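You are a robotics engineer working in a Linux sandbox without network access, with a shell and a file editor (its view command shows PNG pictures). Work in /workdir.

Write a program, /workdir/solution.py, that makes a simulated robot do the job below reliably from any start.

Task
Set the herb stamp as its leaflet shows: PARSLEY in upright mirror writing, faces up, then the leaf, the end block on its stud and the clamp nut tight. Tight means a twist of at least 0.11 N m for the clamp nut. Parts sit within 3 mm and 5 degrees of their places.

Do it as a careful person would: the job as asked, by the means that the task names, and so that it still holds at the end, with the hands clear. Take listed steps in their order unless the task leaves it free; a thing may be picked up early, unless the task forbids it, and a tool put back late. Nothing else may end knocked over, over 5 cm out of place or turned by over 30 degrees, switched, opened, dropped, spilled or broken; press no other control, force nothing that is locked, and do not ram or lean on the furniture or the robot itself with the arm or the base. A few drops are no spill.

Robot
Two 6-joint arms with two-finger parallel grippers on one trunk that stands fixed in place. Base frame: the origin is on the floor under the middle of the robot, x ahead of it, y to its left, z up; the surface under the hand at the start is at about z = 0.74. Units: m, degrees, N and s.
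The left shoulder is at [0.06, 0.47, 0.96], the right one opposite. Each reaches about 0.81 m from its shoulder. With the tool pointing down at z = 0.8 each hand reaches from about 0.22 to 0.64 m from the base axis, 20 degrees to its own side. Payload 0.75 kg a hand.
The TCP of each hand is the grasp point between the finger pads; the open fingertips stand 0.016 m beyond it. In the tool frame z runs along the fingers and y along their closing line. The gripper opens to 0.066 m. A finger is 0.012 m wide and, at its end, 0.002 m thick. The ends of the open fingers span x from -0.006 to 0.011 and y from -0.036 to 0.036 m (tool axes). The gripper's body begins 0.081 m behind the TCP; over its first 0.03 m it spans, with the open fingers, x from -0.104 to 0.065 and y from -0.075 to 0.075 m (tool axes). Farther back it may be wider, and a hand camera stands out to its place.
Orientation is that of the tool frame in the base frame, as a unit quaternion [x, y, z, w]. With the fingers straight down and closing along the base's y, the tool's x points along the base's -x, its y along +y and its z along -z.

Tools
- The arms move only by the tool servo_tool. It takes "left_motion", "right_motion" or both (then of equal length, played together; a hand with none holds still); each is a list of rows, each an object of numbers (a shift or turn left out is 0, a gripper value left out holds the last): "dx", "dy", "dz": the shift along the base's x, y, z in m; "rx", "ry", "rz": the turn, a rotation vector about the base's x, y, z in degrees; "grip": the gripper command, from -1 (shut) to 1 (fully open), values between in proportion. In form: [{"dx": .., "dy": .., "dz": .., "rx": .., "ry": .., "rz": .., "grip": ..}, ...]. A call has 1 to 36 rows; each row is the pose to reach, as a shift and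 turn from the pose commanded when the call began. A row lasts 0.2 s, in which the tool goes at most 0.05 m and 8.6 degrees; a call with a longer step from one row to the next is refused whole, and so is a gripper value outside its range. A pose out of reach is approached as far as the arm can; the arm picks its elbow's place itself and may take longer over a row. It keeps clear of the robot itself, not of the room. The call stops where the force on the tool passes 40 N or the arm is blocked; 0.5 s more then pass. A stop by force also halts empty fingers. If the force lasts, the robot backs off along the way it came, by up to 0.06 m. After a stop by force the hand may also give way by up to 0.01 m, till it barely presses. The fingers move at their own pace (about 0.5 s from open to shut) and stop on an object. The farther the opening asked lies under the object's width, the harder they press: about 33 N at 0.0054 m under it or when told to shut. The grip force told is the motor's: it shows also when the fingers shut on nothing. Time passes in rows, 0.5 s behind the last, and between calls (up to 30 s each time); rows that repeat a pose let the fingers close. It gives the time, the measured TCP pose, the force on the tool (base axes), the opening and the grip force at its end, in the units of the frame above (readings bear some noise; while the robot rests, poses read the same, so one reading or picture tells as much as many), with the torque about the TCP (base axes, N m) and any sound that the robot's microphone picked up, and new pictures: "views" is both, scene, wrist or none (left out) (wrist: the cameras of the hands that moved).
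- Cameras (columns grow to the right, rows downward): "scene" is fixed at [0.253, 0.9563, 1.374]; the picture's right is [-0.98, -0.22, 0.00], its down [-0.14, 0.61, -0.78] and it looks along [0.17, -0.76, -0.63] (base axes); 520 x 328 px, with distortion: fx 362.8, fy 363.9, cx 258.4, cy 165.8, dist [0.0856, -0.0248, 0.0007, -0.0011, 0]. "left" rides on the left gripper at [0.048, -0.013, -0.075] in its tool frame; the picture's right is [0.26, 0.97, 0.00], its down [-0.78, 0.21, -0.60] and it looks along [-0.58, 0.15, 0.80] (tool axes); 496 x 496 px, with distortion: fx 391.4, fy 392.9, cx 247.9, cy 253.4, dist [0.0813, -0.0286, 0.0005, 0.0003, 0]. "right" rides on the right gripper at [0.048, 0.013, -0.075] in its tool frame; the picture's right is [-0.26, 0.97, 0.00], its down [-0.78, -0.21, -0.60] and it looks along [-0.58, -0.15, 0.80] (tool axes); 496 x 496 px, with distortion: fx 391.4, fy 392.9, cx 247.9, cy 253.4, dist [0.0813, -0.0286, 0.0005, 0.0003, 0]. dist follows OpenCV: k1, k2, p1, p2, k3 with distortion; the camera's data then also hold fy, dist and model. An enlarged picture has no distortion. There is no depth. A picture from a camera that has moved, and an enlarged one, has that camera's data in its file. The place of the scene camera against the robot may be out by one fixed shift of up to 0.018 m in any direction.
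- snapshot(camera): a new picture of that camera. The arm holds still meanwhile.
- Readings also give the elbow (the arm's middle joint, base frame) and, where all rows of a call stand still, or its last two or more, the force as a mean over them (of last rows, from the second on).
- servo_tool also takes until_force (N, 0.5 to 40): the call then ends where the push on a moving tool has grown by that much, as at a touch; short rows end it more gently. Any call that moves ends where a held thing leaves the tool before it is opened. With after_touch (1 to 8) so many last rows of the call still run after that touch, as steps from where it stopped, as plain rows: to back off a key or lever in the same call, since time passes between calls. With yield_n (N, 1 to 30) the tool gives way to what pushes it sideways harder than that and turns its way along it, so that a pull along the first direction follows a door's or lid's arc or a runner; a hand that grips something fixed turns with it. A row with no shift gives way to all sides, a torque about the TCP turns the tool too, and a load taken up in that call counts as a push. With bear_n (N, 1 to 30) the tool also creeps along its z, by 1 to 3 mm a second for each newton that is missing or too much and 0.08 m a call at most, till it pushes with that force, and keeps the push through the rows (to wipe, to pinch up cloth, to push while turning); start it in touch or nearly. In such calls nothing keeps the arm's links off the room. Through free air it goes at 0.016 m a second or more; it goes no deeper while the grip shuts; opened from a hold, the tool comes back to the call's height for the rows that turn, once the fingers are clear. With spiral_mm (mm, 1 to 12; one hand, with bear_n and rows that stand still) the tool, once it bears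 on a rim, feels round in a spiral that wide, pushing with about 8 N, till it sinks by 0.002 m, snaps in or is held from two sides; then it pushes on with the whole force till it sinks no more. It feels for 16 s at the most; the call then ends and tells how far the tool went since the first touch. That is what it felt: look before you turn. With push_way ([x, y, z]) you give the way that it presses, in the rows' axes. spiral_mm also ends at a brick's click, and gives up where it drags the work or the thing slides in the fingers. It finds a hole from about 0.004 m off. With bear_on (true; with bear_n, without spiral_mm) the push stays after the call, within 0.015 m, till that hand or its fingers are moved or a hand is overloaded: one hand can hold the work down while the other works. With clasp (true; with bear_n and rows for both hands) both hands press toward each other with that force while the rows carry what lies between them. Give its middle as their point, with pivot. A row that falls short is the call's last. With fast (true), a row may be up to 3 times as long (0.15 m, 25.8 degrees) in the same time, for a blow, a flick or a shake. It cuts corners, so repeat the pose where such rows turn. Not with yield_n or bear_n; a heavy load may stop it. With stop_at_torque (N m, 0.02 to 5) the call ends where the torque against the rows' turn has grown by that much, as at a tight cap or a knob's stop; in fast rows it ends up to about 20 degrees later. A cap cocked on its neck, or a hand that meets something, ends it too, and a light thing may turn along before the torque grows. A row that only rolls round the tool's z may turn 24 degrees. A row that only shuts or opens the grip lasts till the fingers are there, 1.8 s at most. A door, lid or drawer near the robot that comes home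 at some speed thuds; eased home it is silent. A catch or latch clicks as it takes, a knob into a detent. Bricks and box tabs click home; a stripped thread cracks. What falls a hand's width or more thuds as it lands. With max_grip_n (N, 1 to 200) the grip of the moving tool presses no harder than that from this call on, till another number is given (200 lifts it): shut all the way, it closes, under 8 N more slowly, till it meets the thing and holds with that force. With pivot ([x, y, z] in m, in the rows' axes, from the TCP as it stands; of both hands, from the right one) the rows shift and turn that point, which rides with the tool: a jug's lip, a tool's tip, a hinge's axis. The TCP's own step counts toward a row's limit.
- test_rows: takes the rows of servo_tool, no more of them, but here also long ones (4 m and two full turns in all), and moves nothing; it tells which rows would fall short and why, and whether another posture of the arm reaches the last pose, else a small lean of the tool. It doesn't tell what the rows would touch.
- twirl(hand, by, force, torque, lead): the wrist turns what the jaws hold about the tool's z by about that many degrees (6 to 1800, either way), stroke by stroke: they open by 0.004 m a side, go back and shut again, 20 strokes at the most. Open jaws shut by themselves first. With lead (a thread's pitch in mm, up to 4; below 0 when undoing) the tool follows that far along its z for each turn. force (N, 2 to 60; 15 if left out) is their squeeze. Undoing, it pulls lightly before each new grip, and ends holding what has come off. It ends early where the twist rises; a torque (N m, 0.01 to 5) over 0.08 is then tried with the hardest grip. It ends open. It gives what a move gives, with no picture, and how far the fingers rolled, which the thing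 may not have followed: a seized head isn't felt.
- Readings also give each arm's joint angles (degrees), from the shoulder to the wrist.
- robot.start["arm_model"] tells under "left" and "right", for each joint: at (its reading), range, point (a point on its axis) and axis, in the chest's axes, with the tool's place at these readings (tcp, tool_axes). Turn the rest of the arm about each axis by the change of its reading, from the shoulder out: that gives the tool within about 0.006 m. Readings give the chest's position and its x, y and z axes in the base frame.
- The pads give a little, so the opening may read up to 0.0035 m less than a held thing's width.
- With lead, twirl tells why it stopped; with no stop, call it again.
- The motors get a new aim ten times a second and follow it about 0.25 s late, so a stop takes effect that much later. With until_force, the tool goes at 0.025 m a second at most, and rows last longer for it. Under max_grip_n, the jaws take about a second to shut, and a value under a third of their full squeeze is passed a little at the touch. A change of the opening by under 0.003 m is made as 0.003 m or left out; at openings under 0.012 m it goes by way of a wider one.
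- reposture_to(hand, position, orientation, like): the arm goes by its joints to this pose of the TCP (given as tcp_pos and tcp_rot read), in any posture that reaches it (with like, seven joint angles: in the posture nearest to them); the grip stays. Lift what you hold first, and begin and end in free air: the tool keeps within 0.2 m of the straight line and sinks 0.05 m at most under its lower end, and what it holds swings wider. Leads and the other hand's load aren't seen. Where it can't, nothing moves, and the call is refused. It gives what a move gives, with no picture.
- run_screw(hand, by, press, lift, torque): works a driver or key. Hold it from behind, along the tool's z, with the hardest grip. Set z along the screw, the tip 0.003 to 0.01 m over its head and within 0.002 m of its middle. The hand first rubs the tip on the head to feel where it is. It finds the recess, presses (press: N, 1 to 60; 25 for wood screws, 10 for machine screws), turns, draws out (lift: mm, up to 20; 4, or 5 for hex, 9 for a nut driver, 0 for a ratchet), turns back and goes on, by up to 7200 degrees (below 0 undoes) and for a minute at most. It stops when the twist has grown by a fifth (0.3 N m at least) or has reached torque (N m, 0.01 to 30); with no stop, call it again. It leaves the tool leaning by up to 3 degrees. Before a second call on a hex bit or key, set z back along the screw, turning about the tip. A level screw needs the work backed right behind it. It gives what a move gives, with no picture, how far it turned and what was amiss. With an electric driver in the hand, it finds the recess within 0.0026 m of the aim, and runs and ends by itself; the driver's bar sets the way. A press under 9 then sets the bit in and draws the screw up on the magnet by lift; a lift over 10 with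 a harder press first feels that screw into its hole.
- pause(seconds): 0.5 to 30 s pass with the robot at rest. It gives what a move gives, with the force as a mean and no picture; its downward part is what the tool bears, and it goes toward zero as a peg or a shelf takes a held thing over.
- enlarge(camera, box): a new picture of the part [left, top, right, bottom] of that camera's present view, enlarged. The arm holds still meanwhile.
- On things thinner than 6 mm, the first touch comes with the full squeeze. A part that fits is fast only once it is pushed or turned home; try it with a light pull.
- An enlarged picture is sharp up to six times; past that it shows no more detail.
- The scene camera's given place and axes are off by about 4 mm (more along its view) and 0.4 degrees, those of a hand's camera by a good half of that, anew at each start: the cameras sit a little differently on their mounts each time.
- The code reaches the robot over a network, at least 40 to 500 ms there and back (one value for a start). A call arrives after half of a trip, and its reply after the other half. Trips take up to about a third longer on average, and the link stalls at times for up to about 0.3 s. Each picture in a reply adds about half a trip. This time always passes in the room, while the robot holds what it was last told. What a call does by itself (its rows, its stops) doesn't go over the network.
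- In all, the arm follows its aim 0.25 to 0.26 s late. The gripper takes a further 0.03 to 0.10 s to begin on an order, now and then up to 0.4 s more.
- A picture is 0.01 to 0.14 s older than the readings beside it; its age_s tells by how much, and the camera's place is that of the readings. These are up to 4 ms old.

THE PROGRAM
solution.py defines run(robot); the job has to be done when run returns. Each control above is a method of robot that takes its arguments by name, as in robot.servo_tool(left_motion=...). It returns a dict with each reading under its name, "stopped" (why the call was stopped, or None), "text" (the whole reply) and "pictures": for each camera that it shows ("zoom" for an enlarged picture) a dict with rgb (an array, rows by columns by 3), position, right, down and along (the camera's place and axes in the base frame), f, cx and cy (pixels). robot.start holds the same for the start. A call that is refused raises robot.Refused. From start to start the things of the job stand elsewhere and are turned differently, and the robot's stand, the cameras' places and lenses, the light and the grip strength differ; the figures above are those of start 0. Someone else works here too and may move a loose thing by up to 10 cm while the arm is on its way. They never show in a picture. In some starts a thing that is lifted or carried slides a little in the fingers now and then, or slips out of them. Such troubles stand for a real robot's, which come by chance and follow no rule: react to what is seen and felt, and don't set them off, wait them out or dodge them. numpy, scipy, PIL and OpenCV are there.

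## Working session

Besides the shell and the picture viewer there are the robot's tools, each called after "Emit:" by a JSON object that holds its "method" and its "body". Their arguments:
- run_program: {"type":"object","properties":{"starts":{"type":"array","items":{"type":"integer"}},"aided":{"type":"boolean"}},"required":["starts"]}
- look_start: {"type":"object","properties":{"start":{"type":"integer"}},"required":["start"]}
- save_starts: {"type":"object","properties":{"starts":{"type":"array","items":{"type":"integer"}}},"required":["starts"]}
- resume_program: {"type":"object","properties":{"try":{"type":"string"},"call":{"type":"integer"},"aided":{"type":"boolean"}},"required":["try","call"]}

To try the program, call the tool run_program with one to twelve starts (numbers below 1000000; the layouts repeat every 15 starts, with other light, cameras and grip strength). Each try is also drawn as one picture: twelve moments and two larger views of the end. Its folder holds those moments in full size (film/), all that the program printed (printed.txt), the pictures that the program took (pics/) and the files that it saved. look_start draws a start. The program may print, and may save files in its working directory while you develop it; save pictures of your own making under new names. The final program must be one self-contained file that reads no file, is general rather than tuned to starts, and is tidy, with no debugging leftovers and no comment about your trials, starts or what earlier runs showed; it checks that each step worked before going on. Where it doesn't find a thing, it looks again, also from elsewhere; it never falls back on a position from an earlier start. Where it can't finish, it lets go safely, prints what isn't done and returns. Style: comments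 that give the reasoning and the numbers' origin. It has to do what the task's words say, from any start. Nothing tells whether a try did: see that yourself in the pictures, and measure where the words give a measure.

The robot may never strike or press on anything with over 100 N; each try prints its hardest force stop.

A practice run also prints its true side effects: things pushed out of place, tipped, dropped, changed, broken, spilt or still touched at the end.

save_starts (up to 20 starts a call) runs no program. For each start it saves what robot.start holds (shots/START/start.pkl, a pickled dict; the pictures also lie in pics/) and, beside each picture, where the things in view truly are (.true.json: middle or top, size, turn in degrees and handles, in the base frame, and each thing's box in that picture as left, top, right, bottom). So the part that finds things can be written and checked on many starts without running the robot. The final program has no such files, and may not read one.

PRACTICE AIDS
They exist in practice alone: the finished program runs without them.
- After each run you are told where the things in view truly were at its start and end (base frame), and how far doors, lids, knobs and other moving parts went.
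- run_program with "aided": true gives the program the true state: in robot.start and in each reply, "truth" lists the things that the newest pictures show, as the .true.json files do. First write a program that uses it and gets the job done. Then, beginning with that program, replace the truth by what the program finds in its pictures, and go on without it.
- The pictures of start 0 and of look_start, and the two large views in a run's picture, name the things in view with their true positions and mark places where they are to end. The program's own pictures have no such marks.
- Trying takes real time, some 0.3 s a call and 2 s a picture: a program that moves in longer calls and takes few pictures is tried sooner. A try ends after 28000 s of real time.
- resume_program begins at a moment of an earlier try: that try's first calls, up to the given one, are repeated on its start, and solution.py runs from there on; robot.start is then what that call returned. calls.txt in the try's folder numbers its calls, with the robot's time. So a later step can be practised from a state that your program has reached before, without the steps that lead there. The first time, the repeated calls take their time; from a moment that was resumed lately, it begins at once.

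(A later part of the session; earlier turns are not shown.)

```bash
cd /workdir; cat src/60* src/65*
```

```text
# ---------------------------------------------------------------------------------------------
# The hand and its camera
# ---------------------------------------------------------------------------------------------

# A finger's outline in the tool's axes, measured in the hand's pictures, y from its inner face:
# the corners of its tip, and the directions of the two edges that run back from there.
TIP_NEAR, TIP_FAR = np.array([9.1, 0.1, 16.5]), np.array([-0.7, 0.0, 16.2])
TIP_OUTER = TIP_NEAR + (0, 1.6, 0)
BACK_NEAR, BACK_FAR = np.array([0.21, 0.40, -1.0]), np.array([-0.35, 0.10, -1.0])
# The underside of a carried thing clears the blocks on the board and in the holder (38 mm), even
# if it has slid by 5 mm and the outstretched arm is 8 mm lower than it is reckoned to be.
LIFT = 60.0
CARRY = TABLE + LIFT
# At this height the hand passes over everything on the table, and sees a good part of it.
HIGH = TABLE + 240
# From this far back along the tool, a thing shows whole between the open fingers.
HOVER = 55.0


def on_both_fingers(points, opening):
    return [(np.asarray(points, float) + (0, opening / 2, 0)) * (1, side, 1) for side in (1, -1)]


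class OpenFingers:
    step, crease_trust = 1.0, 1.0

    def edges(self, eye, step):
        one = np.vstack([line_edge(TIP_NEAR - EX, TIP_FAR + EX, -EY, RIM, 0.7),
                         line_edge(TIP_OUTER + 3 * BACK_NEAR, TIP_OUTER + 18 * BACK_NEAR, EX, RIM, 1),
                         line_edge(TIP_FAR + 2 * BACK_FAR, TIP_FAR + 30 * BACK_FAR, -EY, RIM, 2)])
        one[:, 1] += FULL_OPENING / 2
        return np.vstack([one, one * (1, -1, 1, 1, -1, 1, 1, -1, 1, 1)])


class Hand(Arm):
    """An arm with its camera."""

    def __init__(self, robot, side):
        super().__init__(robot, side)
        camera = robot.start["pictures"][side]
        axes = np.array([camera["right"], camera["down"], camera["along"]]).T
        self.mount = inverse(self.pose) @ frame(Rotation.from_matrix(axes).as_matrix(),
                                                1000 * np.array(camera["position"]))
        self.f, self.centre, self.size = camera["f"], (camera["cx"], camera["cy"]), camera["rgb"].shape[1::-1]
        lens = [np.array([[self.f, 0, camera["cx"]], [0, fy, camera["cy"]], [0, 0, 1]])
                for fy in (camera.get("fy", self.f), self.f)]
        self.straighten = cv2.initUndistortRectifyMap(
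            lens[0], np.array(camera.get("dist", np.zeros(5))), None, lens[1], self.size, cv2.CV_32FC1)
        self.inside = cv2.erode(cv2.remap(np.ones(self.size[::-1], np.float32), *self.straighten,
                                          cv2.INTER_NEAREST), disc(2), borderValue=0)
        self.gains = np.ones(3, np.float32)
        # The thing in the fingers, its pose in the tool's axes, and the grasp that it was taken in.
        self.held, self.hold, self.grasp = None, None, None
        # How often the hand has been stopped on its way.
        self.bumps = 0

    @property
    def empty(self):
        """Whether the shut fingers hold nothing: the thinnest part is 12 mm thick."""
        return self.opening < 8

    @property
    def screens(self):
        """What the held thing hides from the camera."""
        return [(self.held.shape, self.pose @ self.hold)] if self.held else []

    def shut(self):
        self.grip(0)

    def go(self, *targets, **options):
        if not self.passable(self.pose, *targets):
            raise Trouble("a pose is out of reach")
        if stopped := self.move(*targets, **options):
            self.bumps += not self.empty
            raise Trouble(stopped)

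    def close_in(self, target, tolerance):
        """Corrects the pose a few times, till it is within the tolerances along the tool's axes."""
        nudge = np.zeros(3)
        for tries in range(6):
            miss = inverse(self.pose) @ target
            excess = (np.abs(miss[:3, 3]) - tolerance).max()
            if excess < 0 and angle_between(miss[:3, 2], EZ) < 1.5:
                return
            # The joints' friction alone leaves a few millimetres, and less with each try.
            if excess > 9 - 1.3 * tries and tries > 1:
                raise Trouble("something is in the hand's way")
            if tries < 5:
                self.go(shift(*nudge) @ target)
                nudge = np.clip(nudge + 0.5 * (target - self.pose)[:3, 3], -1.5, 1.5)

    def back_off(self, opening):
        """Opens and draws back along the fingers or, where the arm is too short for that, upward."""
        self.grip(opening)
        inward = 0.4 * HOVER * unit(self.shoulder - self.pose[:3, 3])
        ways = [(backed(self.pose, 20), backed(self.pose, HOVER)),
                (shift(z=20) @ self.pose, shift(z=HOVER) @ self.pose),
                (shift(*inward + HOVER * EZ) @ self.pose,)]
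        self.go(*next((way for way in ways if self.passable(self.pose, *way)), ways[0]), pace=15)

    def raised(self, T):
        """The pose, lifted till a held thing or the empty fingertips pass over all that lies about."""
        outline = apply(self.hold, self.held.corners) if self.held else [TIP_NEAR, TIP_FAR]
        return shift(z=max(CARRY - apply(T, outline)[:, 2].min(), 0)) @ T

    def tucked(self, T):
        """The pose high up and close in, in line with T, from which the arm gets anywhere."""
        bearing, roll = self.bearing(T[:3, 3]), np.clip(self.backward(T)[5], -160, 160)
        return tool(self.shoulder * (1, 1, 0) + turn(EZ * bearing) @ (360, 0, HIGH), bearing - roll)

    def travel(self, target, opening=None):
        """Goes to the target from free air. It stays low only between two low poses, which lie
        among the job's flat parts: the clay extruder beside them is tall."""
        if self.spare(target) < 0.5:
            raise Trouble("a pose is out of reach")
        for _ in range(2):
            if not self.sure:
                self.renew_command()
            high = [int(T[2, 3] > HIGH - 40) for T in (self.pose, target)]
            start, end = self.raised(self.pose), self.raised(target)
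            tucked = [self.tucked(self.pose), self.tucked(target)]
            ways = [[start, end]] * (high[0] == high[1] and not self.bumps) + [
                [start, *tucked[high[0]:2 - high[1]], end], [start, *tucked, end], tucked]
            ways = [[T for T in way if min(np.linalg.norm(T - U) for U in (self.pose, target)) > 3] + [target]
                    for way in ways]
            way = next((way for way in ways if self.passable(self.pose, *way)), None)
            if way is None:
                raise Trouble("there is no way to a pose")
            self.go(*way, opening=opening)
            if self.sure:
                return

    def clear_of_fingers(self, opening, margin=2):
        """Which pixels show the room."""
        hidden, lens = np.zeros(self.size[::-1], np.uint8), View(None, self.f, self.centre, self.mount, None)
        outline = [TIP_NEAR, TIP_FAR, TIP_OUTER, TIP_OUTER + 75 * BACK_NEAR, TIP_FAR + 75 * BACK_FAR,
                   TIP_FAR + 75 * BACK_FAR + (20, 25, 0)]
        for finger in on_both_fingers(outline, opening):
            cv2.fillConvexPoly(hidden, cv2.convexHull(np.round(lens.project(finger)).astype(np.int32)), 1)
        return self.inside * (1 - cv2.dilate(hidden, disc(margin)))

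    def shoot(self):
        """A picture without distortion, with the joints' readings and the opening at the time."""
        self.send([self.command], views="wrist")
        rgb = self.reply["pictures"][self.side]["rgb"].astype(np.float32)
        return np.clip(cv2.remap(rgb, *self.straighten, cv2.INTER_CUBIC), 0, 255), self.joints, self.opening

    def develop(self, shot):
        rgb, joints, opening = shot
        view = View(rgb * self.gains, self.f, self.centre,
                    self.forward(joints + self.offsets) @ self.mount, self.clear_of_fingers(opening))
        view.hand, view.joints = self, joints
        return view

    def look(self):
        return self.develop(self.shoot())

    def calibrate_camera(self, shots):
        """Takes the white balance from the grey table and the camera's seat from the open fingers.

        In the mean of several pictures the room blurs away and the fingers stay sharp."""
        mean = np.mean([shot[0] for shot in shots], axis=0)
        table = np.median(mean[:self.size[1] // 2][self.clear_of_fingers(FULL_OPENING, 20)[:self.size[1] // 2] > 0], axis=0)
        self.gains = (table.mean() / table).astype(np.float32)
        view, fingers = View(mean, self.f, self.centre, self.mount, self.inside), OpenFingers()
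        light = blur(np.log(mean.mean(2) + 10), 2.0)

        def contrast(pose):
            _, uv, normal = edges_in_picture(view, pose, edges)
            return np.tanh(2 * (sample(light, uv + 3 * normal) - sample(light, uv - 3 * normal))).sum()

        # The seat differs by a few millimetres from the one that is told.
        edges, span = fingers.edges(None, None), np.arange(-9, 9.1, 1.0)
        tries = (frame(None, self.mount[:3, :3] @ d) for d in itertools.product(span, span, span[::3]))
        fit = fit_shape(view, fingers, max(tries, key=contrast), (5, 5, 5, 0.2, 0.2, 0.2), reach=6.0)
        self.mount = inverse(fit.pose) @ self.mount
        return fit.support > 0.5


class Calibration:
    """Finds what the joints' readings are off by, from blocks that were seen from several places.

    A block that has not moved must come out at one place, at its known height, in every view."""
    # The task gives 2 to 6 degrees for the hand; most of that is in the wrist's soft joints.
    spread = np.array([1.2, 1.0, 1.0, 3.0, 3.0, 1.5])

    def __init__(self, hands):
        self.hands, self.sightings, self.places = hands, [], {}

    def add(self, view, fit, landmark):
        top = apply(fit.pose, EZ * Block.body)
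        self.sightings.append((view.hand, view.joints, apply(inverse(view.pose), top), landmark))

    def solve(self):
        landmarks = list(dict.fromkeys(sighting[3] for sighting in self.sightings))
        size = 12 + 3 * len(landmarks)
        for width in (30.0, 10.0, 4.0, 3.0, 3.0):
            places, slopes, sharpness = [], [], []
            for hand, joints, seen, _ in self.sightings:
                q = joints + hand.offsets
                camera = hand.forward(q) @ hand.mount
                places.append(apply(camera, seen))
                slopes.append(np.stack([apply(hand.forward(q + 0.01 * e) @ hand.mount, seen) - places[-1]
                                        for e in np.eye(6)], 1) * 100)
                # A block's direction is known far better than its distance.
                way, far = unit(places[-1] - camera[:3, 3]), np.linalg.norm(seen)
                along = np.outer(way, way)
                sharpness.append((np.eye(3) - along) / (0.6 + 0.002 * far) + along / (0.6 + 0.02 * far))
            middles = {mark: np.median([p for p, s in zip(places, self.sightings) if s[3] == mark], axis=0)
                       for mark in landmarks} if width == 30.0 else middles
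            normal, pull = np.zeros((size, size)), np.zeros(size)

            def count(rows, miss):
                weight = 1 / (1 + miss @ miss / width ** 2)
                normal[...] += weight * rows.T @ rows
                pull[...] -= weight * rows.T @ miss

            for (hand, _, _, mark), place, slope, sharp in zip(self.sightings, places, slopes, sharpness):
                rows, h, m = np.zeros((3, size)), 6 * self.hands.index(hand), 12 + 3 * landmarks.index(mark)
                rows[:, h:h + 6], rows[:, m:m + 3] = slope, -np.eye(3)
                count(sharp @ rows, sharp @ (place - middles[mark]))
            for k, mark in enumerate(landmarks):
                level, doubt = mark.level
                count(np.eye(size)[None, 14 + 3 * k] / doubt, (middles[mark][2:] - level - Block.body) / doubt)
            prior = np.r_[1 / self.spread ** 2, 1 / self.spread ** 2, np.full(size - 12, 1e-6)]
            pull[:12] -= prior[:12] * np.r_[self.hands[0].offsets, self.hands[1].offsets]
            covariance = np.linalg.inv(normal + np.diag(prior))
            step = covariance @ pull
            for k, hand in enumerate(self.hands):
                hand.offsets = hand.offsets + step[6 * k:6 * k + 6]
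                hand.offset_doubt = covariance[6 * k:6 * k + 6, 6 * k:6 * k + 6]
            middles = {mark: middles[mark] + step[12 + 3 * k:15 + 3 * k] for k, mark in enumerate(landmarks)}
        self.places = middles
```

```bash
cd /workdir; cat src/70*
```

```text
# ---------------------------------------------------------------------------------------------
# What lies where on the table
# ---------------------------------------------------------------------------------------------

# A thing is looked for face up, on another of its sides, or propped against something.
STANDING, FALLEN, LEANING = range(3)


class Thing:
    """A thing and where it was last seen. level is the height that it stands on, and its doubt."""

    def __init__(self, shape, level=(TABLE, 0.5)):
        self.shape, self.name, self.level, self.pose = shape, shape.name, level, None
        # Its pose in the finished stamp, in the holder's axes, and how far it has stayed short of that.
        self.corners, self.seat, self.short = corners(shape.low, shape.high), None, 0.0
        # A fallen block's glyph can't be read, so it is followed as a bare block.
        self.model, self.lost, self.in_place = shape, True, False

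    def seen_at(self, fit):
        self.model, self.lost, pose = fit.shape, False, fit.pose
        if isinstance(fit.shape, Nut):
            pose = frame(turn(swing(EZ, pose[:3, 2])), pose[:3, 3])
        self.pose = settled(fit.shape, pose)

    @property
    def upright(self):
        return self.pose[2, 2] > 0.9

    @property
    def plumb(self):
        return self.pose[2, 2] > 0.99

    @property
    def middle(self):
        return middle_of(self.shape, self.pose)

    def box(self, margin=0.0):
        return apply(self.pose, corners(self.shape.low - margin, self.shape.high + margin))


class Floor:
    """Where the table is bare but for the known things: it is grey and has no sharp edges."""
    grid = Grid((200, -620), (880, 740), 0.5)

    def __init__(self, views, things):
        votes, voters = 0, 1e-6
        for view in views:
            hidden = np.zeros(self.grid.xy.shape[:2], np.float32)
            for thing in things:
                if view.shows(thing.box()).any():
                    paint(hidden, self.grid.cells(view.on_level(view.project(thing.box(7)), TABLE)), 1)
            light = view.map("light")
            marked = np.abs(blur(light, 1.0) - blur(light, 3.0)) > 0.035
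            marked |= np.abs(view.map("r-g")) + np.abs(view.map("g-b")) > 0.3
            marked = cv2.dilate((marked * cv2.erode(view.clear, disc(8))).astype(np.float32), disc(4))
            bare = (self.grid.lay(view, marked, TABLE) < 0.2) | (hidden > 0)
            weight = cv2.erode(shown_on(view, self.grid, TABLE), disc(4)) * (1 - 0.99 * hidden)
            votes, voters = votes + weight * bare, voters + weight
        # Smooth patches within a thing's outline are cut off from the table by that outline.
        bare = cv2.morphologyEx((votes / voters > 0.4).astype(np.uint8), cv2.MORPH_OPEN, disc(3))
        self.bare = np.zeros_like(bare)
        self.bare[tuple(max(blobs(bare), key=len).T[::-1])] = 1
        # Specks are streaks in the table's surface, or shadows.
        for pixels in blobs(1 - self.bare):
            if len(pixels) < 450 * self.grid.scale ** 2:
                self.bare[tuple(pixels.T[::-1])] = 1

    def heights(self, things):
        """How high each cell is built over. The board is the highest of the unnamed low things."""
        heights = (1 - self.bare.astype(np.float32)) * 14
        for thing in sorted(things, key=lambda thing: thing.box()[:, 2].max()):
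            paint(heights, self.grid.cells(thing.box()), thing.box()[:, 2].max() - TABLE)
        return heights

    def room(self, things):
        """How far each cell is from anything on the table."""
        free = (self.heights(things) == 0).astype(np.uint8)
        return cv2.distanceTransform(free, cv2.DIST_L2, 5) / self.grid.scale


def tilted(shape, pose, tilt):
    middle = middle_of(shape, pose)
    return frame(turn(tilt), middle) @ shift(*-middle) @ pose


def settled(shape, pose):
    """The pose, set level about its middle if the thing rests on a face, as it mostly does."""
    axis = np.argmax(np.abs(pose[2, :3]))
    tilt = swing(pose[:3, axis] * np.sign(pose[2, axis]), EZ)
    return pose if np.linalg.norm(tilt) > 10 and shape is not HOLDER else tilted(shape, pose, tilt)


def colour_merit(view, shape, pose):
    """Whether the shape covers the right stuff. A fallen block must also have no glyph on top,
    and stand out from what it lies on, as the letter board's pockets are of its size and colour."""
    box = apply(pose, corners(shape.low + 3, shape.high - 3))
    shares = np.array(list(itertools.product((0.05, 1), repeat=4)))
    top = view.project(shares @ box[np.argsort(box[:, 2])[4:]] / shares.sum(1, keepdims=True) + 3 * EZ)
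    stuff = view.map(shape.stuff)
    merit = ramp(sample(stuff, np.vstack([top, view.project(box)])).mean(), 0.15, 0.4)
    if shape is not BARE_BLOCK:
        return merit
    ring = view.project(apply(pose, corners(shape.low - 4, shape.high + 4)))
    ring = cv2.convexHull(ring.astype(np.float32))[:, 0]
    lighter = np.median(sample(view.map("light"), top)) - np.median(sample(view.map("light"), ring))
    stands_out = max(ramp(sample(stuff, ring).mean(), 0.8, 0.5), ramp(lighter, 0.1, 0.3))
    return merit * stands_out * ramp(sample(view.map("red"), top).mean(), 0.2, 0.08)


def with_face_at_red_end(view, pose):
    """Of a lying block's two ends, the face is at the one that shows red, else at the hidden one."""
    def redness(pose):
        relief = Grid((-6, -8), (6, 8), 1.0).points(Block.body + Block.relief - 0.5).reshape(-1, 3)
        hidden = behind_box(relief, apply(inverse(pose), view.eye), Block.low, (*Block.high[:2], Block.body))
        return (sample(view.map("red"), view.project(apply(pose, relief[~hidden]))) - 0.1).sum()

    up = pose[2, :3]
    return max(pose, pose @ shift(z=Block.body / 2) @ frame(turn(180 * up)) @ shift(z=-Block.body / 2), key=redness)


def right_way_round(view, fit, screens=(), margin=0.0):
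    """The holder, the end block, the leaf and the S look much the same when turned end for end.
    The fit is turned so if the evidence for that is greater by the margin."""
    if fit.shape.name not in ("holder", "end block", "leaf", "S"):
        return fit
    other = fit_shape(close_up(view, fit.shape, fit.pose), fit.shape, fit.pose @ frame(turn(180 * EZ)),
                      (2, 2, 2, 1, 1, 2), reach=3.0, screens=screens)
    gain = sum(other.evidence[k] - fit.evidence[k] for k in (GLYPH, HOLE, STUD))
    if isinstance(fit.shape, Block):
        gain += 5 * (face_likeness(view, fit.shape, other.pose) - face_likeness(view, fit.shape, fit.pose))
    return other if gain > margin else fit


class Bench:
    """The things of the job, the look-alikes near them, and how to tell each in a view."""
    # The blocks on the letter board stand in pockets, about 8 mm above the table.
    in_pockets = ("T", "F", "V", "B")
    good_merit = 0.68

    def __init__(self):
        self.reader = FaceReader()
        self.blocks = {name: Thing(block, (TABLE + 8, 4.0) if name in self.in_pockets else (TABLE, 0.5))
                       for name, block in BLOCKS.items()}
        self.holder, self.end_block, self.nut = Thing(HOLDER), Thing(END_BLOCK), Thing(NUT)
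        self.parts = [self.blocks[name] for name in (*"PARSLEY", "leaf")] + [self.end_block, self.nut]
        self.thumb_nuts, self.floor = [], None
        # Where each part belongs, in the holder's axes. The blocks close up from the far end.
        for k, block in enumerate(self.parts[:8]):
            block.seat = shift(HOLDER.channel_x1 - (2 * k + 1) * Block.high[0], 0, HOLDER.floor)
        self.end_block.seat = shift(HOLDER.stud_x - END_BLOCK.hole_x, 0, HOLDER.floor)
        self.nut.seat = shift(HOLDER.stud_x, 0, HOLDER.floor + END_BLOCK.high[2])

    def known(self, *but):
        things = [*self.blocks.values(), self.holder, self.end_block, self.nut, *self.thumb_nuts]
        return [thing for thing in things if thing.pose is not None and thing not in but]

    def standing(self, view):
        if view.blocks is None:
            view.blocks = [fit for fit in self.reader.standing_blocks(view) if fit.merit > 0.88]
        return view.blocks

    def sightings(self, view, thing, near, radius, posture):
        """Fits of what may be the thing within radius of near, each with a merit from 0 to 1."""
        shape, taken = thing.shape, []
        if shape is HOLDER and posture != STANDING:
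            return []
        if shape is HOLDER and self.parts[0].in_place:
            return self.filled_holders(view)
        if isinstance(shape, Block) and posture == STANDING:
            return [fit for fit in self.standing(view) if fit.shape is shape]
        if isinstance(shape, Block):
            taken += [middle_of(fit.shape, fit.pose) for fit in self.standing(view)]
            taken += [other.middle for other in self.known(thing, self.holder) if not other.lost]
            shape, ups = BARE_BLOCK, [EX, EY, -EZ]
        else:
            ups = [EZ] * (posture != FALLEN) + [EY] * (posture != STANDING and shape is END_BLOCK)
        poses = [pose for up in ups
                 for pose in search(view, shape, resting(shape, up), near, radius, 2 if posture == LEANING else 5, taken)]
        poses = [pose for pose in poses if middle_of(shape, pose)[0] > STAND[0] + 10]
        if shape is NUT and self.end_block.in_place and posture != FALLEN:
            poses += [self.holder.pose @ shift(z=z) @ thing.seat for z in (3, 10)]
        if isinstance(shape, Nut):
            others = [other for other in (self.nut, *self.thumb_nuts) if other is not thing]
            poses = [pose for pose in poses if all(flat_distance(pose[:3, 3], other.middle) > 30 for other in others)]
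        if posture == LEANING:
            tilts = [turn(EZ * yaw) @ (angle, 0, 0) for angle in (13, 27) for yaw in range(0, 360, 60)]
            poses = [tilted(shape, pose, tilt) for pose in poses for tilt in tilts]
        return [fit for pose in poses if (fit := self.examine(view, shape, pose)).merit > self.good_merit]

    def filled_holders(self, view):
        """A holder with blocks in it no longer looks like one, but they tell where it is."""
        found = []
        for fit in self.standing(view):
            block = self.blocks[fit.shape.name]
            if block.in_place:
                pose = settled(HOLDER, fit.pose @ inverse(block.seat))
                found.append(track(view, HOLDER, pose, (6, 6, 3, 1, 1, 4), 8, self.screens(self.holder, pose)))
                found[-1].merit = found[-1].support * ramp(found[-1].seen, 0.1, 0.3)
        return found

    def examine(self, view, shape, pose):
        """Fits a shape that the search has proposed, and judges it."""
        patch, far = close_up(view, shape, pose), np.linalg.norm(pose[:3, 3] - view.eye)
        slack = (0.1 * far,) * 3 + (2, 2, 10)
        fit = fit_shape(patch, shape, pose, slack, reach=5.0 + 2.0 * (far < 200))
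        if fit.support > 0.4:
            fit = right_way_round(view, fit)
        # A thing of another size comes out at a wrong height, by a share of its distance.
        fit.raised = (middle_of(shape, fit.pose) - middle_of(shape, pose))[2] / far
        fit.merit = (fit.support * colour_merit(patch, shape, fit.pose) * ramp(fit.seen, 0.3, 0.55)
                     * ramp(fit.raised, 0.25, 0.12) * ramp(fit.raised, -0.09, -0.05))
        if shape is BARE_BLOCK and abs(pose[2, 2]) < 0.5:
            fit.pose = with_face_at_red_end(patch, fit.pose)
        elif shape is BARE_BLOCK:
            # A block seldom comes to stand on its glyph, and a lying one looks much like that.
            fit.merit *= 0.88
        return fit

    def find(self, thing, views, near, radius, postures=(STANDING, FALLEN)):
        """Sets the thing's pose from the best sighting in the views, and tells if there was one."""
        for posture in postures:
            groups = []
            for view in views:
                for fit in self.sightings(view, thing, near, radius, posture):
                    fit.view = view
                    group = next((g for g in groups if flat_distance(g[0].pose[:3, 3], fit.pose[:3, 3]) < 28), None)
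                    groups.append([fit]) if group is None else group.append(fit)
            groups = [(self.weigh(thing, group), group) for group in groups]
            weight, group = max(groups, key=lambda pair: pair[0], default=(0, None))
            if weight > self.good_merit:
                self.note(thing, max(group, key=lambda fit: fit.merit * (1 + fit.seen)))
                return True
        return False

    def weigh(self, thing, group):
        weight = max(fit.merit for fit in group) + 0.03 * (len({fit.view for fit in group}) - 1)
        if thing is self.nut:
            # The thumb nuts are wider and taller, so they seem 3 to 9 % nearer than they are.
            weight -= 0.2 * ramp(np.median([fit.raised for fit in group]), 0.02, 0.08)
        return weight

    def note(self, thing, fit):
        thing.seen_at(fit)
        for part in self.parts:
            if part.in_place:
                part.pose = self.holder.pose @ part.seat

    def at_holder(self, thing, margin):
        """Whether some of the thing is over the holder, or within the margin of it."""
        if thing is self.holder or thing.pose is None or self.holder.pose is None:
            return False
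        spots = apply(inverse(self.holder.pose), np.vstack([thing.box(), thing.middle]))
        return (np.abs(spots[:, :2]) < HOLDER.high[:2] + margin).all(1).any()

    def screens(self, thing, holder_pose=None):
        """What may hide some of the holder, or of a thing close to it."""
        if thing is not self.holder and not self.at_holder(thing, 25):
            return []
        pose = self.holder.pose if holder_pose is None else holder_pose
        others = [part for part in self.parts if part is not thing and not part.lost and self.at_holder(part, 0)]
        boxes = WALLS * (thing is not self.holder) + [STUD_IN_HOLE] * (thing is self.end_block)
        return ([(part.shape, pose @ part.seat if part.in_place else part.pose) for part in others]
                + [(box, pose) for box in boxes])

    def follow(self, view, thing, radius, screens=()):
        """Brings the pose of a thing up to date that is expected within radius of where it was."""
        screens = [*screens, *self.screens(thing)]
        fit = track(view, thing.model, thing.pose, (radius, radius, radius / 2, 1, 1, radius / 2), radius, screens)
        if fit.support > 0.5 and not (thing is self.holder and self.parts[0].in_place):
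            fit = right_way_round(view, fit, screens, 0.15)
        if thing.model is BARE_BLOCK:
            # From close by, it may turn out to rest on another side than it seemed to.
            others = self.sightings(view, thing, thing.middle, radius + 8, FALLEN)
            fit = max([other for other in others if other.merit > fit.support + 0.1],
                      key=lambda other: other.merit, default=fit)
        if fit.borne_out:
            self.note(thing, fit)
            return True
        return self.find(thing, [view], thing.middle, 120) or self.find(thing, [view], thing.middle, 20, (LEANING,))

    def error(self, view, part, radius, screens=()):
        """The part's pose in the axes of its seat, or None if the view doesn't show it there."""
        seat = self.holder.pose @ part.seat
        slack = (0.5, 0.5, 3, 0.5, 0.5, 0.5) if part is self.nut else (radius, radius, 0.3, 0.5, 0.5, 3)
        fit = track(view, part.shape, seat, slack, radius + 1, [*screens, *self.screens(part)])
        # In the row, little of a block's outline shows, but its glyph does.
        there = (face_likeness(view, part.shape, fit.pose, screens) > 0.6 if isinstance(part.shape, Block)
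                 else fit.borne_out)
        return inverse(seat) @ fit.pose if there else None

    def sits(self, view, part):
        """Whether the view shows the part in its place. The channel itself keeps a part's turn
        within 4 degrees, and the nut can be off only by its height. Along the row the picture
        may be 2.5 mm out, but the end block fits only if the gaps add up to under 3 mm."""
        if (error := self.error(view, part, 3)) is None:
            return False
        x, y, z = error[:3, 3]
        part.short = -x
        return abs(x) < 4.5 and max(abs(y), z) < 2.3 and abs(heading(error[:3, 0])) < 6

    def follow_row(self, view, radius, screens):
        """From over the channel the holder's ends are hidden, so its place along its length is
        taken from the last block in sight. Tells whether that block is there."""
        for block in self.parts[7::-1]:
            if block.in_place and (seen_edges(view, block.shape, block.pose, 1.0, screens)[0][:, 9] == GLYPH).sum() > 35:
                if (error := self.error(view, block, radius, screens)) is None:
                    return False
                gaps = max(block.short - self.parts[0].short, 0)
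                self.note(self.holder, Fit(HOLDER, self.holder.pose @ shift(x=error[0, 3] + gaps)))
                break
        return True

    def over_stud(self, nut):
        place = apply(inverse(self.holder.pose), nut.pose[:3, 3])
        return flat_distance(place, nut.seat[:3, 3]) < 8 and HOLDER.rim < place[2] < HOLDER.stud_top + 1

    def on_stud(self, nut):
        return self.over_stud(nut) and nut.plumb

    def covered(self, part):
        """Whether another part lies on it."""
        return any(flat_distance(other.middle, part.middle) < 25 and other.middle[2] > part.middle[2] + 10
                   for other in self.parts if not other.lost)

    def stray(self, due):
        """A part, other than the one that is due, that lies in the holder or so close to it that
        the fingers would meet it. Those that were set last come out first."""
        return next((part for part in self.parts[::-1]
                     if part is not due and not part.in_place and self.at_holder(part, 8)), None)

    def find_thumb_nuts(self, views):
        """Once the clamp nut is known, the other nuts are noted, lest they be taken for it later."""
        for other in [Thing(THUMB_NUT) for _ in range(3)]:
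            if self.nut.lost or not self.find(other, views, MIDDLE, WHOLE, (STANDING,)):
                return
            self.thumb_nuts.append(other)

    def note_thumb_nut(self, pose):
        self.thumb_nuts.append(Thing(THUMB_NUT))
        self.thumb_nuts[-1].seen_at(Fit(THUMB_NUT, shift(*pose[:2, 3], TABLE)))
```

```bash
cd /workdir; cat src/80*; cat dev/trailer.py
```

```text
# ---------------------------------------------------------------------------------------------
# Planning: how to take a thing, and where to bring it. Costs are rough, in millimetres of way.
# ---------------------------------------------------------------------------------------------

# With the fingers straight down, an arm works well between these distances from its shoulder.
NEAR, FAR = 280.0, 560.0
# By test_rows, the robot keeps the gripper out of its stand, a beam that reaches to this x and z.
# The hand is free to turn any way from FRONT on.
STAND, FRONT = np.array([176.0, 845.0]), 265.0
# The middle of the table in front of the robot, and a radius that takes in all that it can reach.
MIDDLE, WHOLE = np.array([520.0, 100.0, TABLE]), 650.0
# The point between the pads that goes over a thing's middle. It lies toward the pads' far edge,
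# so that they don't stand out beyond a block, on the side where its neighbour will be.
PAD = np.array([0.5, 0.0, 10.0])
# The gripper's underside, from the task and the scene camera: its rail and its motor housing,
# and the camera, whose middle is 13 mm to one side.
BODY = np.array([*itertools.product((-30, 30), range(-75, 76, 15), (-81,)),
                 *itertools.product(range(-112, -59, 13), (-25, -12, 0, 12, 25), (-88,))], float)
CAMERA = np.array([*itertools.product((32, 48, 65), (-13, 0, 13), (-76, -90))], float)
FINGER = np.array([tip + length * back for length in (0, 8, 16, 28, 45, 70)
                   for tip, back in ((TIP_FAR, BACK_FAR * (1, 4, 1)), (TIP_OUTER, BACK_NEAR))])


def leaning(position, yaw, lean):
    """The tool leant about its closing line; above 0 the fingers point where the camera looks."""
    return tool(position, yaw, turn(EZ * yaw) @ (0, -lean, 0))


def beyond_reach(hand, xy, margin=0.0):
    """How far the points lie outside the ring in which the hand works well."""
    out = np.linalg.norm(xy - hand.shoulder[:2], axis=-1)
    return (np.maximum(out - FAR + margin, 0) + np.maximum(NEAR + margin - out, 0)
            + np.maximum(FRONT + margin - xy[..., 0], 0))


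def awkwardness(hand, xy, yaw, margin=0.0):
    """How far a holder that lies so is from where the hand can fill it."""
    along = np.stack([np.cos(np.radians(yaw)), np.sin(np.radians(yaw))], -1)
    total = 0
    for x in (HOLDER.stud_x, 0, HOLDER.channel_x1):
        out = xy + x * along - hand.shoulder[:2]
        roll = np.abs(wrap(yaw - np.degrees(np.arctan2(out[..., 1], out[..., 0]))))
        total = np.maximum(total, beyond_reach(hand, xy + x * along, margin)
                           + 3 * np.maximum(roll - JOINT_HIGH[5] + 12 + margin / 2, 0))
    return total


class Grasp:
    """A way to take a thing. The closing line is level, and skew to the faces by some degrees,
    by which the thing turns as the fingers shut. It may be shifted along the thing, or fall
    short of its middle. The fingertips stay above the ground."""

    def __init__(self, thing, ground, hand, face, skew, lean, along, short):
        yaw, self.width = face
        self.hand, self.skew, self.lean, self.along = hand, skew, lean, along
        self.opening = min(self.width + 18 + 0.3 * abs(skew), FULL_OPENING)
        heights = thing.box()[:, 2]
        # A tall thing is taken by its upper 18 mm, a low one as deep as the table allows.
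        depth = max(heights.max() - 18, heights.min() + (5.0 if thing.shape is END_BLOCK else 2.5), ground + 3)
        poses = []
        for T in (leaning((0, 0, 0), yaw + skew, lean), leaning((0, 0, 0), yaw, lean)):
            T[:2, 3] = (thing.middle + along * thing.pose[:3, 0] - apply(T, PAD + short * EZ))[:2]
            T[2, 3] = depth - apply(T, [TIP_FAR, TIP_NEAR])[:, 2].min()
            poses.append(T)
        self.approach, self.hold = inverse(thing.pose) @ poses[0], inverse(poses[1]) @ thing.pose
        self.cost = 1.5 * abs(lean) + 3.0 * abs(skew) + 15 * short

    def pose(self, thing):
        return thing.pose @ self.approach


class Planner:
    def __init__(self, bench, hands):
        self.bench, self.hands = bench, hands
        # Spots that seemed free and were not, and the tool's poses in grasps that failed.
        self.taken, self.failed = [], []

    @staticmethod
    def lookouts(near, radius, height, hands):
        """A few hands and poses at that height, whose views cover the table round a point."""
        cells = Grid((220, -480), (800, 660), 0.05).points(TABLE + 15).reshape(-1, 3)
        cells = cells[np.linalg.norm((cells - near)[:, :2], axis=1) < radius]
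        cells = cells[np.min([np.linalg.norm((cells - hand.shoulder)[:, :2], axis=1) for hand in hands], 0) < 745]
        choices, covers = [], []
        for hand in hands:
            clear = cv2.erode(hand.clear_of_fingers(FULL_OPENING), disc(25), borderValue=0)
            for bearing, out, roll, lean in itertools.product(range(-90, 91, 10), range(240, 600, 50),
                                                              range(-50, 51, 25), (-20, -5, 10)):
                T = leaning(hand.shoulder * (1, 1, 0) + turn(EZ * bearing) @ (out, 0, height), bearing + roll, lean)
                if 240 < T[0, 3] < 600 and flat_distance(T[:3, 3], near) < radius + 250 and hand.spare(T) > 3:
                    view = View(None, hand.f, hand.centre, T @ hand.mount, clear)
                    far = np.linalg.norm(cells - view.eye, axis=1)
                    choices.append((hand, T))
                    covers.append(view.shows(cells) & (far < 430) & (view.eye[2] - cells[:, 2] > 0.7 * far))
        covers, chosen = np.array(covers), []
        while choices and covers.sum(1).max() >= 8:
            best = covers.sum(1).argmax()
            chosen.append(choices[best])
            covers = covers & ~covers[best]
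        # The right hand goes first, and each works from the middle toward its own side.
        return sorted(chosen, key=lambda pair: (pair[0].shoulder[1], pair[1][1, 3] * pair[0].shoulder[1]))

    def obstacles(self, *but):
        """How high the table is built over: with a margin of 2 mm, and with one of 12 mm."""
        heights = self.bench.floor.heights(self.bench.known(*but))
        return [cv2.dilate((heights > 0) * (TABLE + heights + above), disc(cells))
                for cells, above in ((1, 3), (6, 9))]

    def strain(self, hand, poses, opening, heights):
        """The cost of tight joints and of a gripper close to things; infinite if impossible."""
        spare = hand.spare(poses[0])
        if spare < 1.5 or (spare := min(hand.spare(T) for T in poses)) < 1.5:
            return np.inf
        body, fingers = (np.vstack([apply(T, part) for T in poses]) for part in (
            np.vstack([BODY, CAMERA + hand.mount[1, 3] * EY]), np.vstack(on_both_fingers(FINGER, opening))))
        as_read = hand.forward(hand.backward(poses[0]) - hand.offsets) @ inverse(poses[0])
        whole = apply(as_read, np.vstack([body, body - 50 * poses[0][:3, 2], fingers]))
        if body[:, 2].min() < TABLE + 8 or (whole[:, ::2] < STAND + 5).all(1).any():
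            return np.inf
        # The camera guides the fingers, but the body goes blind, so it needs the wider margin.
        grazed, hit, near = (np.maximum(sample(built, Floor.grid.cells(points)) - points[:, 2], 0) for points, built in
                             ((fingers, heights[0]), (body, heights[0]), (body, heights[1])))
        failures = sum(np.linalg.norm(T[:3, 3] - poses[0][:3, 3]) < 15 and
                       angle_between(T[:3, :3] @ (1, 0, 1), poses[0][:3, :3] @ (1, 0, 1)) < 12 for T in self.failed)
        return (8 * max(12 - spare, 0) + 40 * max(6 - spare, 0) + 15 * grazed.max() + 0.3 * grazed.sum()
                + 100 * hit.max() + 15 * near.max() + 100 * failures ** 3)

    def grasps(self, thing, hands, faces, skews=(0,), leans=(0,), alongs=(0,), shorts=(0,), heights=None):
        """The possible grasps, cheapest first. faces are pairs of the camera's yaw and the width."""
        heights, found = heights or self.obstacles(thing), []
        hands = [hand for hand in hands if flat_distance(hand.shoulder, thing.middle) < 770 + max(alongs)]
        ground = self.bench.holder.box()[:, 2].max() if self.bench.at_holder(thing, -6) else -np.inf
        for choices in itertools.product(hands, faces, skews, leans, alongs, shorts):
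            grasp = Grasp(thing, ground, *choices)
            T = grasp.pose(thing)
            grasp.cost += self.strain(grasp.hand, [T, backed(T, 20), backed(T, 50), shift(z=LIFT) @ T],
                                      grasp.opening, heights)
            found.append(grasp)
        return sorted((grasp for grasp in found if grasp.cost < np.inf), key=lambda grasp: grasp.cost)

    @staticmethod
    def faces(thing, axes):
        """The yaws at which the fingers close along one of these axes of the thing."""
        if thing.shape is NUT:
            return [(yaw, 2 * NUT.radius) for yaw in range(0, 360, 15)]
        size = thing.shape.high - thing.shape.low
        return [(heading(thing.pose[:3, k]) + side, size[k]) for k in axes for side in (-90, 90)
                if abs(thing.pose[2, k]) < 0.5]

    def setting_grasp(self, thing, hand, heights=None):
        """The grasp in which a part can be set: straight down, the camera toward the P's end.
        None if it is better to shift the part first."""
        faces = self.faces(thing, [1])[:None if thing.shape is NUT else 1] * int(thing.plumb)
        return next((grasp for grasp in self.grasps(thing, [hand], faces, heights=heights) if grasp.cost < 150), None)

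    def spots(self, thing, setter, keep_off):
        """Places on the table where the thing may be put down for the setter, and their costs."""
        cells = Floor.grid.xy[::8, ::8].reshape(-1, 2)
        room = self.bench.floor.room(self.bench.known(thing))[::8, ::8].ravel()
        for point in (*keep_off, *self.taken, *(T[:2, 3] for T in self.failed)):
            room = np.minimum(room, np.linalg.norm(cells - point, axis=1) - HOLDER.half_width)
        room = room - np.linalg.norm((thing.shape.high - thing.shape.low)[:2]) / 2
        # The table is known to be there only between the things that lie on it.
        span = [other.middle[1] for other in self.bench.known(*self.bench.thumb_nuts)]
        good = (room > 10) & (cells[:, 0] > FRONT) & (cells[:, 1] > min(span) - 60) & (cells[:, 1] < max(span) - 20)
        cost = (6 * beyond_reach(setter, cells, 15) + 4 * np.maximum(35 - room, 0)
                + 0.3 * np.linalg.norm(cells - thing.middle[:2], axis=1))
        return cells[good], cost[good]

    @staticmethod
    def rightings(thing, grasp):
        """Turns about the closing line that stand the thing up, and their costs. The last few
        degrees can be left out: a block tips over only from 31 degrees on."""
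        if thing.upright:
            return [(0, 0)]
        up = grasp.hold[:3, 2]
        level = turn(EY * -grasp.lean) @ up
        if abs(level[2]) > 0.7:
            needed = (-90, 90)
        else:
            needed = (heading((-level[2], -level[0])),)
        return [(angle - np.sign(angle) * short, 4 * short) for angle in needed for short in (0, 6, 12)]

    def ferrying(self, thing, setter, keep_off=(), held=None):
        """The grasp and the tool's last pose that best bring a thing upright to the setter, or
        else lay it so that it can be stood up next. held is a grasp that it is in already."""
        faces, leans = self.faces(thing, (0, 1)), range(-45, 56, 5)
        skews = (0,) if thing.shape is NUT else (0, -9, 9, -18, 18)
        grasps = [held] if held else (
            self.grasps(thing, self.hands, faces, skews, leans)
            or self.grasps(thing, self.hands, faces, range(-30, 31, 5), (45, 48, 51, 54, 57), shorts=(0, 3, 6)))
        spots = self.spots(thing, setter, keep_off)
        for turns in (self.rightings, lambda *_: [(0, 0)]):
            ways = [(grasp.cost + extra + 30 * (grasp.hand is not setter), grasp, grasp.lean + angle)
                    for grasp in grasps for angle, extra in turns(thing, grasp) if -46 < grasp.lean + angle < 58]
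            best = (np.inf, None, None)
            for way in sorted(ways, key=lambda way: way[0])[:24]:
                best = self.placing(thing, setter, *way, *spots, best)
            if best[1]:
                break
        return best[1:]

    def placing(self, thing, setter, base, grasp, lean, cells, costs, best):
        """Improves on the best (cost, grasp, last pose) by putting the thing down at that lean."""
        hand, heights, stood = grasp.hand, self.obstacles(thing), Thing(thing.shape)
        start = shift(z=LIFT) @ grasp.pose(thing)
        within = np.linalg.norm(cells - hand.shoulder[:2], axis=1) < 590 + HAND * np.sin(np.radians(abs(lean)))
        # All of the best spots are tried, and ever fewer of the worse ones.
        order = np.flatnonzero(within)[np.argsort(costs[within])]
        ranks = np.unique(np.geomspace(1, len(order) + 1, 90, endpoint=False).astype(int))[:len(order)]
        for k, yaw in itertools.product(order[ranks - 1], range(0, 360, 20)):
            cost = base + costs[k] + 0.1 * abs(wrap(yaw - yaw_of(start)))
            if cost >= best[0]:
                continue
            end = standing_at(thing.shape, leaning((0, 0, 0), yaw, lean) @ grasp.hold, cells[k])
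            T, bearing = end @ inverse(grasp.hold), setter.bearing(cells[k])
            if end[2, 2] < 0.7:
                # A lying block is easiest to stand up when its face is toward the shoulder.
                cost += abs(wrap(heading(-end[:3, 2]) - bearing))
            cost += self.strain(hand, [T, backed(T, 25), backed(T, HOVER), shift(z=LIFT) @ T], grasp.opening, heights)
            if cost < best[0] and end[2, 2] > 0.7 and thing.shape is not NUT:
                stood.pose = frame(turn(EZ * heading(end[:3, 0])), (*cells[k], TABLE))
                setting = self.setting_grasp(stood, setter, heights)
                cost += 2 * setting.cost if setting else 400
            if cost < best[0] and hand.passable(start, shift(z=LIFT) @ T):
                best = (cost, grasp, T)
        return best

    def dragging(self, setter):
        """The best grasp and path to bring the holder toward where the setter can fill it, and
        the parts that lie in the way."""
        holder = self.bench.holder
        xy, yaw = holder.pose[:2, 3], heading(holder.pose[:3, 0])
        steps = np.arange(-320, 321, 16.0)
        moves = np.array(list(itertools.product(steps, steps, range(-60, 61, 12))))
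        # A move has to bring the holder all the way, or else a good deal closer.
        left = awkwardness(setter, xy + moves[:, :2], yaw + moves[:, 2], 15)
        cost = np.linalg.norm(moves * (1, 1, 1.5), axis=1) + 10 * left + 200 * (left > 10)
        cost[left > max(awkwardness(setter, xy, yaw) - 30, 10)] = np.inf
        moves, cost = moves[np.argsort(cost)[:4000]], np.sort(cost)[:4000]
        # Points along the holder's middle line, for each move and each stage of it.
        stages = np.r_[xy, yaw] + moves[:, None] * np.linspace(0, 1, 13)[:, None]
        along = np.stack([np.cos(np.radians(stages[..., 2])), np.sin(np.radians(stages[..., 2]))], -1)
        swept = stages[:, :, None, :2] + np.linspace(-90, 90, 10)[:, None] * along[:, :, None]
        loose = [part for part in self.bench.parts if part.pose is not None and not part.in_place]
        room = self.bench.floor.room(self.bench.known(holder, *self.bench.parts))
        lack = np.maximum(HOLDER.half_width + 8 - sample(room, Floor.grid.cells(swept)), 0)
        cost = cost + 60 * (lack.max((1, 2)) - lack[0, 0].max()) + 10 * lack[:, -1].max(1)
        blocking = []
        for part in loose:
            gaps = np.linalg.norm(swept[..., None, :] - np.vstack([part.box()[::2, :2], part.middle[:2]]), axis=-1).min((2, 3))
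            blocking.append(gaps.min(1) < np.minimum(HOLDER.half_width + 10, gaps[:, 0] - 1))
            cost = cost + 160 * blocking[-1]
        grasps = self.grasps(holder, self.hands, self.faces(holder, [1]), (0,), range(-20, 51, 10),
                             (-55, -25, 0, 30, 60, 88))
        heights, best = self.obstacles(holder, *self.bench.parts), (np.inf, None, None, None)
        for k in np.argsort(cost)[:1500]:
            path = [frame(turn(EZ * stage[2]), (*stage[:2], holder.pose[2, 3])) for stage in stages[k]]
            sideways = abs(unit(moves[k, :2]) @ holder.pose[:2, 1]) + abs(moves[k, 2]) / 60
            for grasp in grasps[:40]:
                # Taken far from its middle and pulled sideways, the holder prises the fingers open.
                total = cost[k] + grasp.cost + (0.2 + 1.5 * sideways) * abs(grasp.along)
                if total < best[0] and grasp.hand.spare(path[-1] @ inverse(grasp.hold)) > 1.5:
                    tools = [pose @ inverse(grasp.hold) for pose in path[::3]]
                    total += self.strain(grasp.hand, tools + [backed(tools[-1], 55)], grasp.width, heights)
                    if total < best[0] and grasp.hand.passable(*tools):
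                        best = (total, grasp, path, [part for part, blocks in zip(loose, blocking) if blocks[k]])
        return best


def standing_at(shape, pose, xy, level=TABLE):
    """The pose, shifted so that the shape's middle is over xy and its lowest corner at that level."""
    low = apply(pose, corners(shape.low, shape.high))[:, 2].min()
    return shift(*(xy - middle_of(shape, pose)[:2]), level - low) @ pose


# ===== development harness (not part of the final program) =====
import os, pickle, sys, time, traceback, functools
RESUME = None
DROP = 0
import warnings; warnings.filterwarnings("ignore", "Gimbal")
class _Rec:
    def __init__(s, robot, replay=()):
        s.r, s.replay, s.log, s.truth = robot, list(replay), [], {}
        s.Refused = getattr(robot, 'Refused', RuntimeError)
        s.start = s.take('start', {}, s.replay.pop(0)[2] if s.replay else robot.start)
    def take(s, name, kw, r):
        s.log.append((name, kw, r)); s.time = r.get('time_s') or getattr(s, 'time', 0)
        for t in r.get('truth') or []: s.truth[t['name']] = t
        if r.get('stopped'): _say('STOP', r['stopped'][:110])
        return {k: v for k, v in r.items() if k != 'truth'}
    def __getattr__(s, name):
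        def f(**kw):
            if s.replay:
                n, k, r = s.replay.pop(0)
                assert n == name, (n, name)
            elif s.r is None: raise SystemExit('end of log')
            else: r = getattr(s.r, name)(**kw)
            return s.take(name, kw, r)
        return f
_D = dict(depth=0, rec=None, out=None, dir='.')
def _fmt(x):
    if isinstance(x, Thing): return x.name
    if isinstance(x, Hand): return x.side
    if isinstance(x, Grasp): return 'grasp(%s w%.0f lean%d skew%d along%d cost%.0f)' % (x.hand.side, x.width, x.lean, x.skew, x.along, x.cost)
    if isinstance(x, np.ndarray) and x.shape == (4, 4):
        if x[2, 2] < -0.3: return '[%.1f %.1f %.1f|y%.1f l%.1f]' % (*x[:3, 3], yaw_of(x), angle_between(x[:3, 2], -EZ))
        return '[%.1f %.1f %.1f|%.1f %.1f %.1f]' % (*x[:3, 3], *Rotation.from_matrix(x[:3, :3]).as_euler('xyz', degrees=True))
    if isinstance(x, np.ndarray): return np.array2string(x, precision=1, suppress_small=True, threshold=12)
    if isinstance(x, float): return '%.2f' % x
    if isinstance(x, (list, tuple)): return '(' + ' '.join(map(_fmt, x)) + ')' if len(x) < 6 else '(%d)' % len(x)
    return type(x).__name__ if isinstance(x, View) else str(x)
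def _say(*a):
    rec = _D['rec']
    _D['out'].write('%4d %s%s\n' % (len(rec.log) - 1 if rec else 0, ' ' * _D['depth'], ' '.join(map(_fmt, a)))); _D['out'].flush()
def _true(thing):
    for n, t in _D['rec'].truth.items():
        if n in (thing.name, 'stamp ' + thing.name, thing.name + ' block', 'letter %s block' % thing.name.lower()):
            return 'true %s y%.0f t%.0f' % (np.round(np.array(t['centre']) * 1000).astype(int), t['yaw'], t['tilt'])
    return ''
def _trace(cls, name, after=None, before=True):
    f = getattr(cls, name)
    @functools.wraps(f)
    def g(self, *a, **k):
        if before: _say(name, *a, *k.values())
        _D['depth'] += 1
        try:
            r = f(self, *a, **k)
            try:
                if after: after(self, r, *a, **k)
            except Exception as e: _say('HOOK', name, repr(e))
            return r
        finally: _D['depth'] -= 1
    setattr(cls, name, g)
def _overlay(view, fit, screens, tag):
    p = close_up(view, fit.shape, fit.pose); z = 2
    im = cv2.resize(np.clip(p.rgb[..., ::-1], 0, 255).astype(np.uint8), None, fx=z, fy=z, interpolation=cv2.INTER_CUBIC)
    e, _ = seen_edges(p, fit.shape, fit.pose, max(fit.shape.step, 3 / p.scale_at(fit.pose[:3, 3])), screens)
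    for uv, k in zip(p.project(apply(fit.pose, e[:, :3])), e[:, 9]):
        cv2.circle(im, tuple(np.round(((uv + 0.5) * z - 0.5) * 4).astype(int).tolist()), 4, [(0, 255, 0), (255, 0, 255), (255, 255, 0), (0, 255, 255), (255, 0, 0), (0, 128, 255), (0, 0, 255)][int(k)], -1, cv2.LINE_AA, 2)
    im = im[::-1, ::-1].copy(); cv2.putText(im, '%s %.2f' % (tag, fit.support), (4, 18), 0, 0.6, (0, 255, 0), 2)
    cv2.imwrite('%s/fits/%s.jpg' % (_D['dir'], tag), im)
_track, _run = track, run
def track(view, shape, pose, slack, radius, screens=()):
    fit = _track(view, shape, pose, slack, radius, screens); d = inverse(pose) @ fit.pose
    _say('track', shape.name, 'sup %.2f seen %.2f' % (fit.support, fit.seen), 'd', d, '->', fit.pose)
    _overlay(view, fit, screens, '%04d_%s' % (len(_D['rec'].log) - 1, str(shape.name).replace(' ', '')))
    return fit
def print(*a, **k):
    _say('PRINT', ' '.join(map(str, a)))
    if not str(a[0]).startswith(('Trouble', 'Looking', 'The clamp')): __import__('builtins').print(*a, **k)
for _c in (Worker, Job):
    for _n in [n for n, f in vars(_c).items() if callable(f) and n[0] != '_' and n not in ('park', 'travel', 'hold_at', 'step', 'work', 'awkward', 'held_at', 'watch', 'watch_again', 'look_at_held', 'calibrate')]: _trace(_c, _n)
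_trace(Worker, 'watch', lambda s, r, hand, thing, *a, **k: _say('seen', thing.name, thing.middle, 'y%.1f' % heading(thing.pose[:3, 0]), _true(thing)), False)
_trace(Worker, 'look_at_held', lambda s, r, hand, **k: _say('hold', inverse(frame(DOWN)) @ hand.hold, 'w%.1f' % hand.opening, 'at', hand.pose @ hand.hold, _true(hand.held)), False)
_trace(Job, 'held_at', lambda s, r: _say('rel', inverse(s.bench.holder.pose) @ s.setter.pose @ s.setter.hold), False)
_trace(Bench, 'sits', lambda s, r, view, part: _say('sits', part.name, bool(r)), False)
_trace(Worker, 'calibrate', lambda s, r, *a: [_say('offsets', h.side, h.offsets, np.sqrt(np.diag(getattr(h, 'offset_doubt', np.eye(6))))) for h in s.hands], False)
_trace(Worker, 'survey', lambda s, r, *a: [_say(t.name, 'None' if t.lost else t.middle, '' if t.lost else 'y%.0f up%.1f' % (heading(t.pose[:3, 0]), t.pose[2, 2]), _true(t)) for t in [s.bench.holder, *s.bench.parts]], False)
_trace(Worker, 'seek', lambda s, r, t: _say('found', t.name, t.pose, _true(t)), False)
_F = lambda s: np.array(s.reply[s.side + '_wrist_force'])
_trace(Arm, 'move', lambda s, r, *T, **k: _say('move', s.side[0], T[-1], 'off', s.pose[:3, 3] - T[-1][:3, 3], 'F', _F(s), 'w%.1f' % s.opening), False)
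_trace(Arm, 'roll', lambda s, r, to, **k: _say('roll', float(to), 'at %.1f' % s.joints[5], 'twist', float(s.twist), 'F', _F(s), 'w%.1f' % s.opening), False)
_trace(Arm, 'renew_command', lambda s, r: _say('renewed', s.side, s.pose, s.reply['time_s']), False)
_trace(Arm, 'grip', lambda s, r, o, **k: _say('grip', o, 'w%.1f f%.0f' % (s.opening, s.reply[s.side + '_grasp_force']), s.pose), False)
_send = Arm.send
def _dropping(self, poses, opening=None, views="none", **options):
    if DROP and self.held and self.held.shape is not HOLDER and len(poses) > 4 and not options and not _D.get('touching'):
        rng = _D.setdefault('rng', np.random.default_rng(int(abs(1e4 * self.robot.start['left_tcp_pos'][0] + 1e6 * self.robot.start['right_tcp_pos'][1]))))
        k = int(rng.integers(2, len(poses) - 1)); low = apply(self.forward(self.backward(poses[k]) + self.offsets) @ self.hold, self.held.corners)[:, 2].min()
        b = _D['job'].bench; at = apply(inverse(b.holder.pose), (self.forward(self.backward(poses[k]) + self.offsets) @ self.hold)[:3, 3]); over = abs(at[0]) < 110 and abs(at[1]) < 30
        if rng.random() < DROP * (1 if over else 0.15) * (1.5 if self.held.shape in (NUT, END_BLOCK) else 1) and low > TABLE + (28 if over else 17) and _D.setdefault('drops', 0) < 2 + sum(p.in_place for p in b.parts):
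            _D['drops'] += 1; w = self.opening
            _send(self, poses[:k]); _send(self, poses[k:k + 1] * 2, w + 5); _send(self, [self.command] * 4, 0)
            self.robot.snapshot(camera='scene'); self.read(self.robot.pause(seconds=0.5)); self.forget_command()
            _say('PRINT', 'DROP', self.held.name, 'from', self.pose @ self.hold, _true(self.held), 'holder', _true(_D['job'].bench.holder))
            return 'the held thing left the tool'
    return _send(self, poses, opening, views, **options)
Arm.send = _dropping
_move = Arm.move
def _moving(self, *a, **k):
    _D['touching'] = k.get('touching') or not a or a[0] is self.pose
    return _move(self, *a, **k)
Arm.move = _moving
_trace(Job, '__init__', lambda s, r, *a: _D.update(job=s), False)
def run(robot, replay=(), where='.'):
    os.makedirs(where + '/fits', exist_ok=True); _D.update(out=open(where + '/trace.txt', 'w'), dir=where); t0 = time.time(); c0 = time.process_time()
    if RESUME: replay = pickle.load(open(RESUME[0] + '/log.pkl', 'rb'))[:RESUME[1] + 1]
    rec = _D['rec'] = _Rec(robot, replay)
    try: _run(rec)
    except Exception: _say(traceback.format_exc()); print('CRASH', traceback.format_exc().strip().split('\n')[-1][:150])
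    finally:
        if robot is not None:
            rec.snapshot(camera='scene'); pickle.dump(rec.log, open('log.pkl', 'wb'))
        print('calls %d sim %.0f real %.0f cpu %.0f' % (len(rec.log), rec.time, time.time() - t0, time.process_time() - c0))
```

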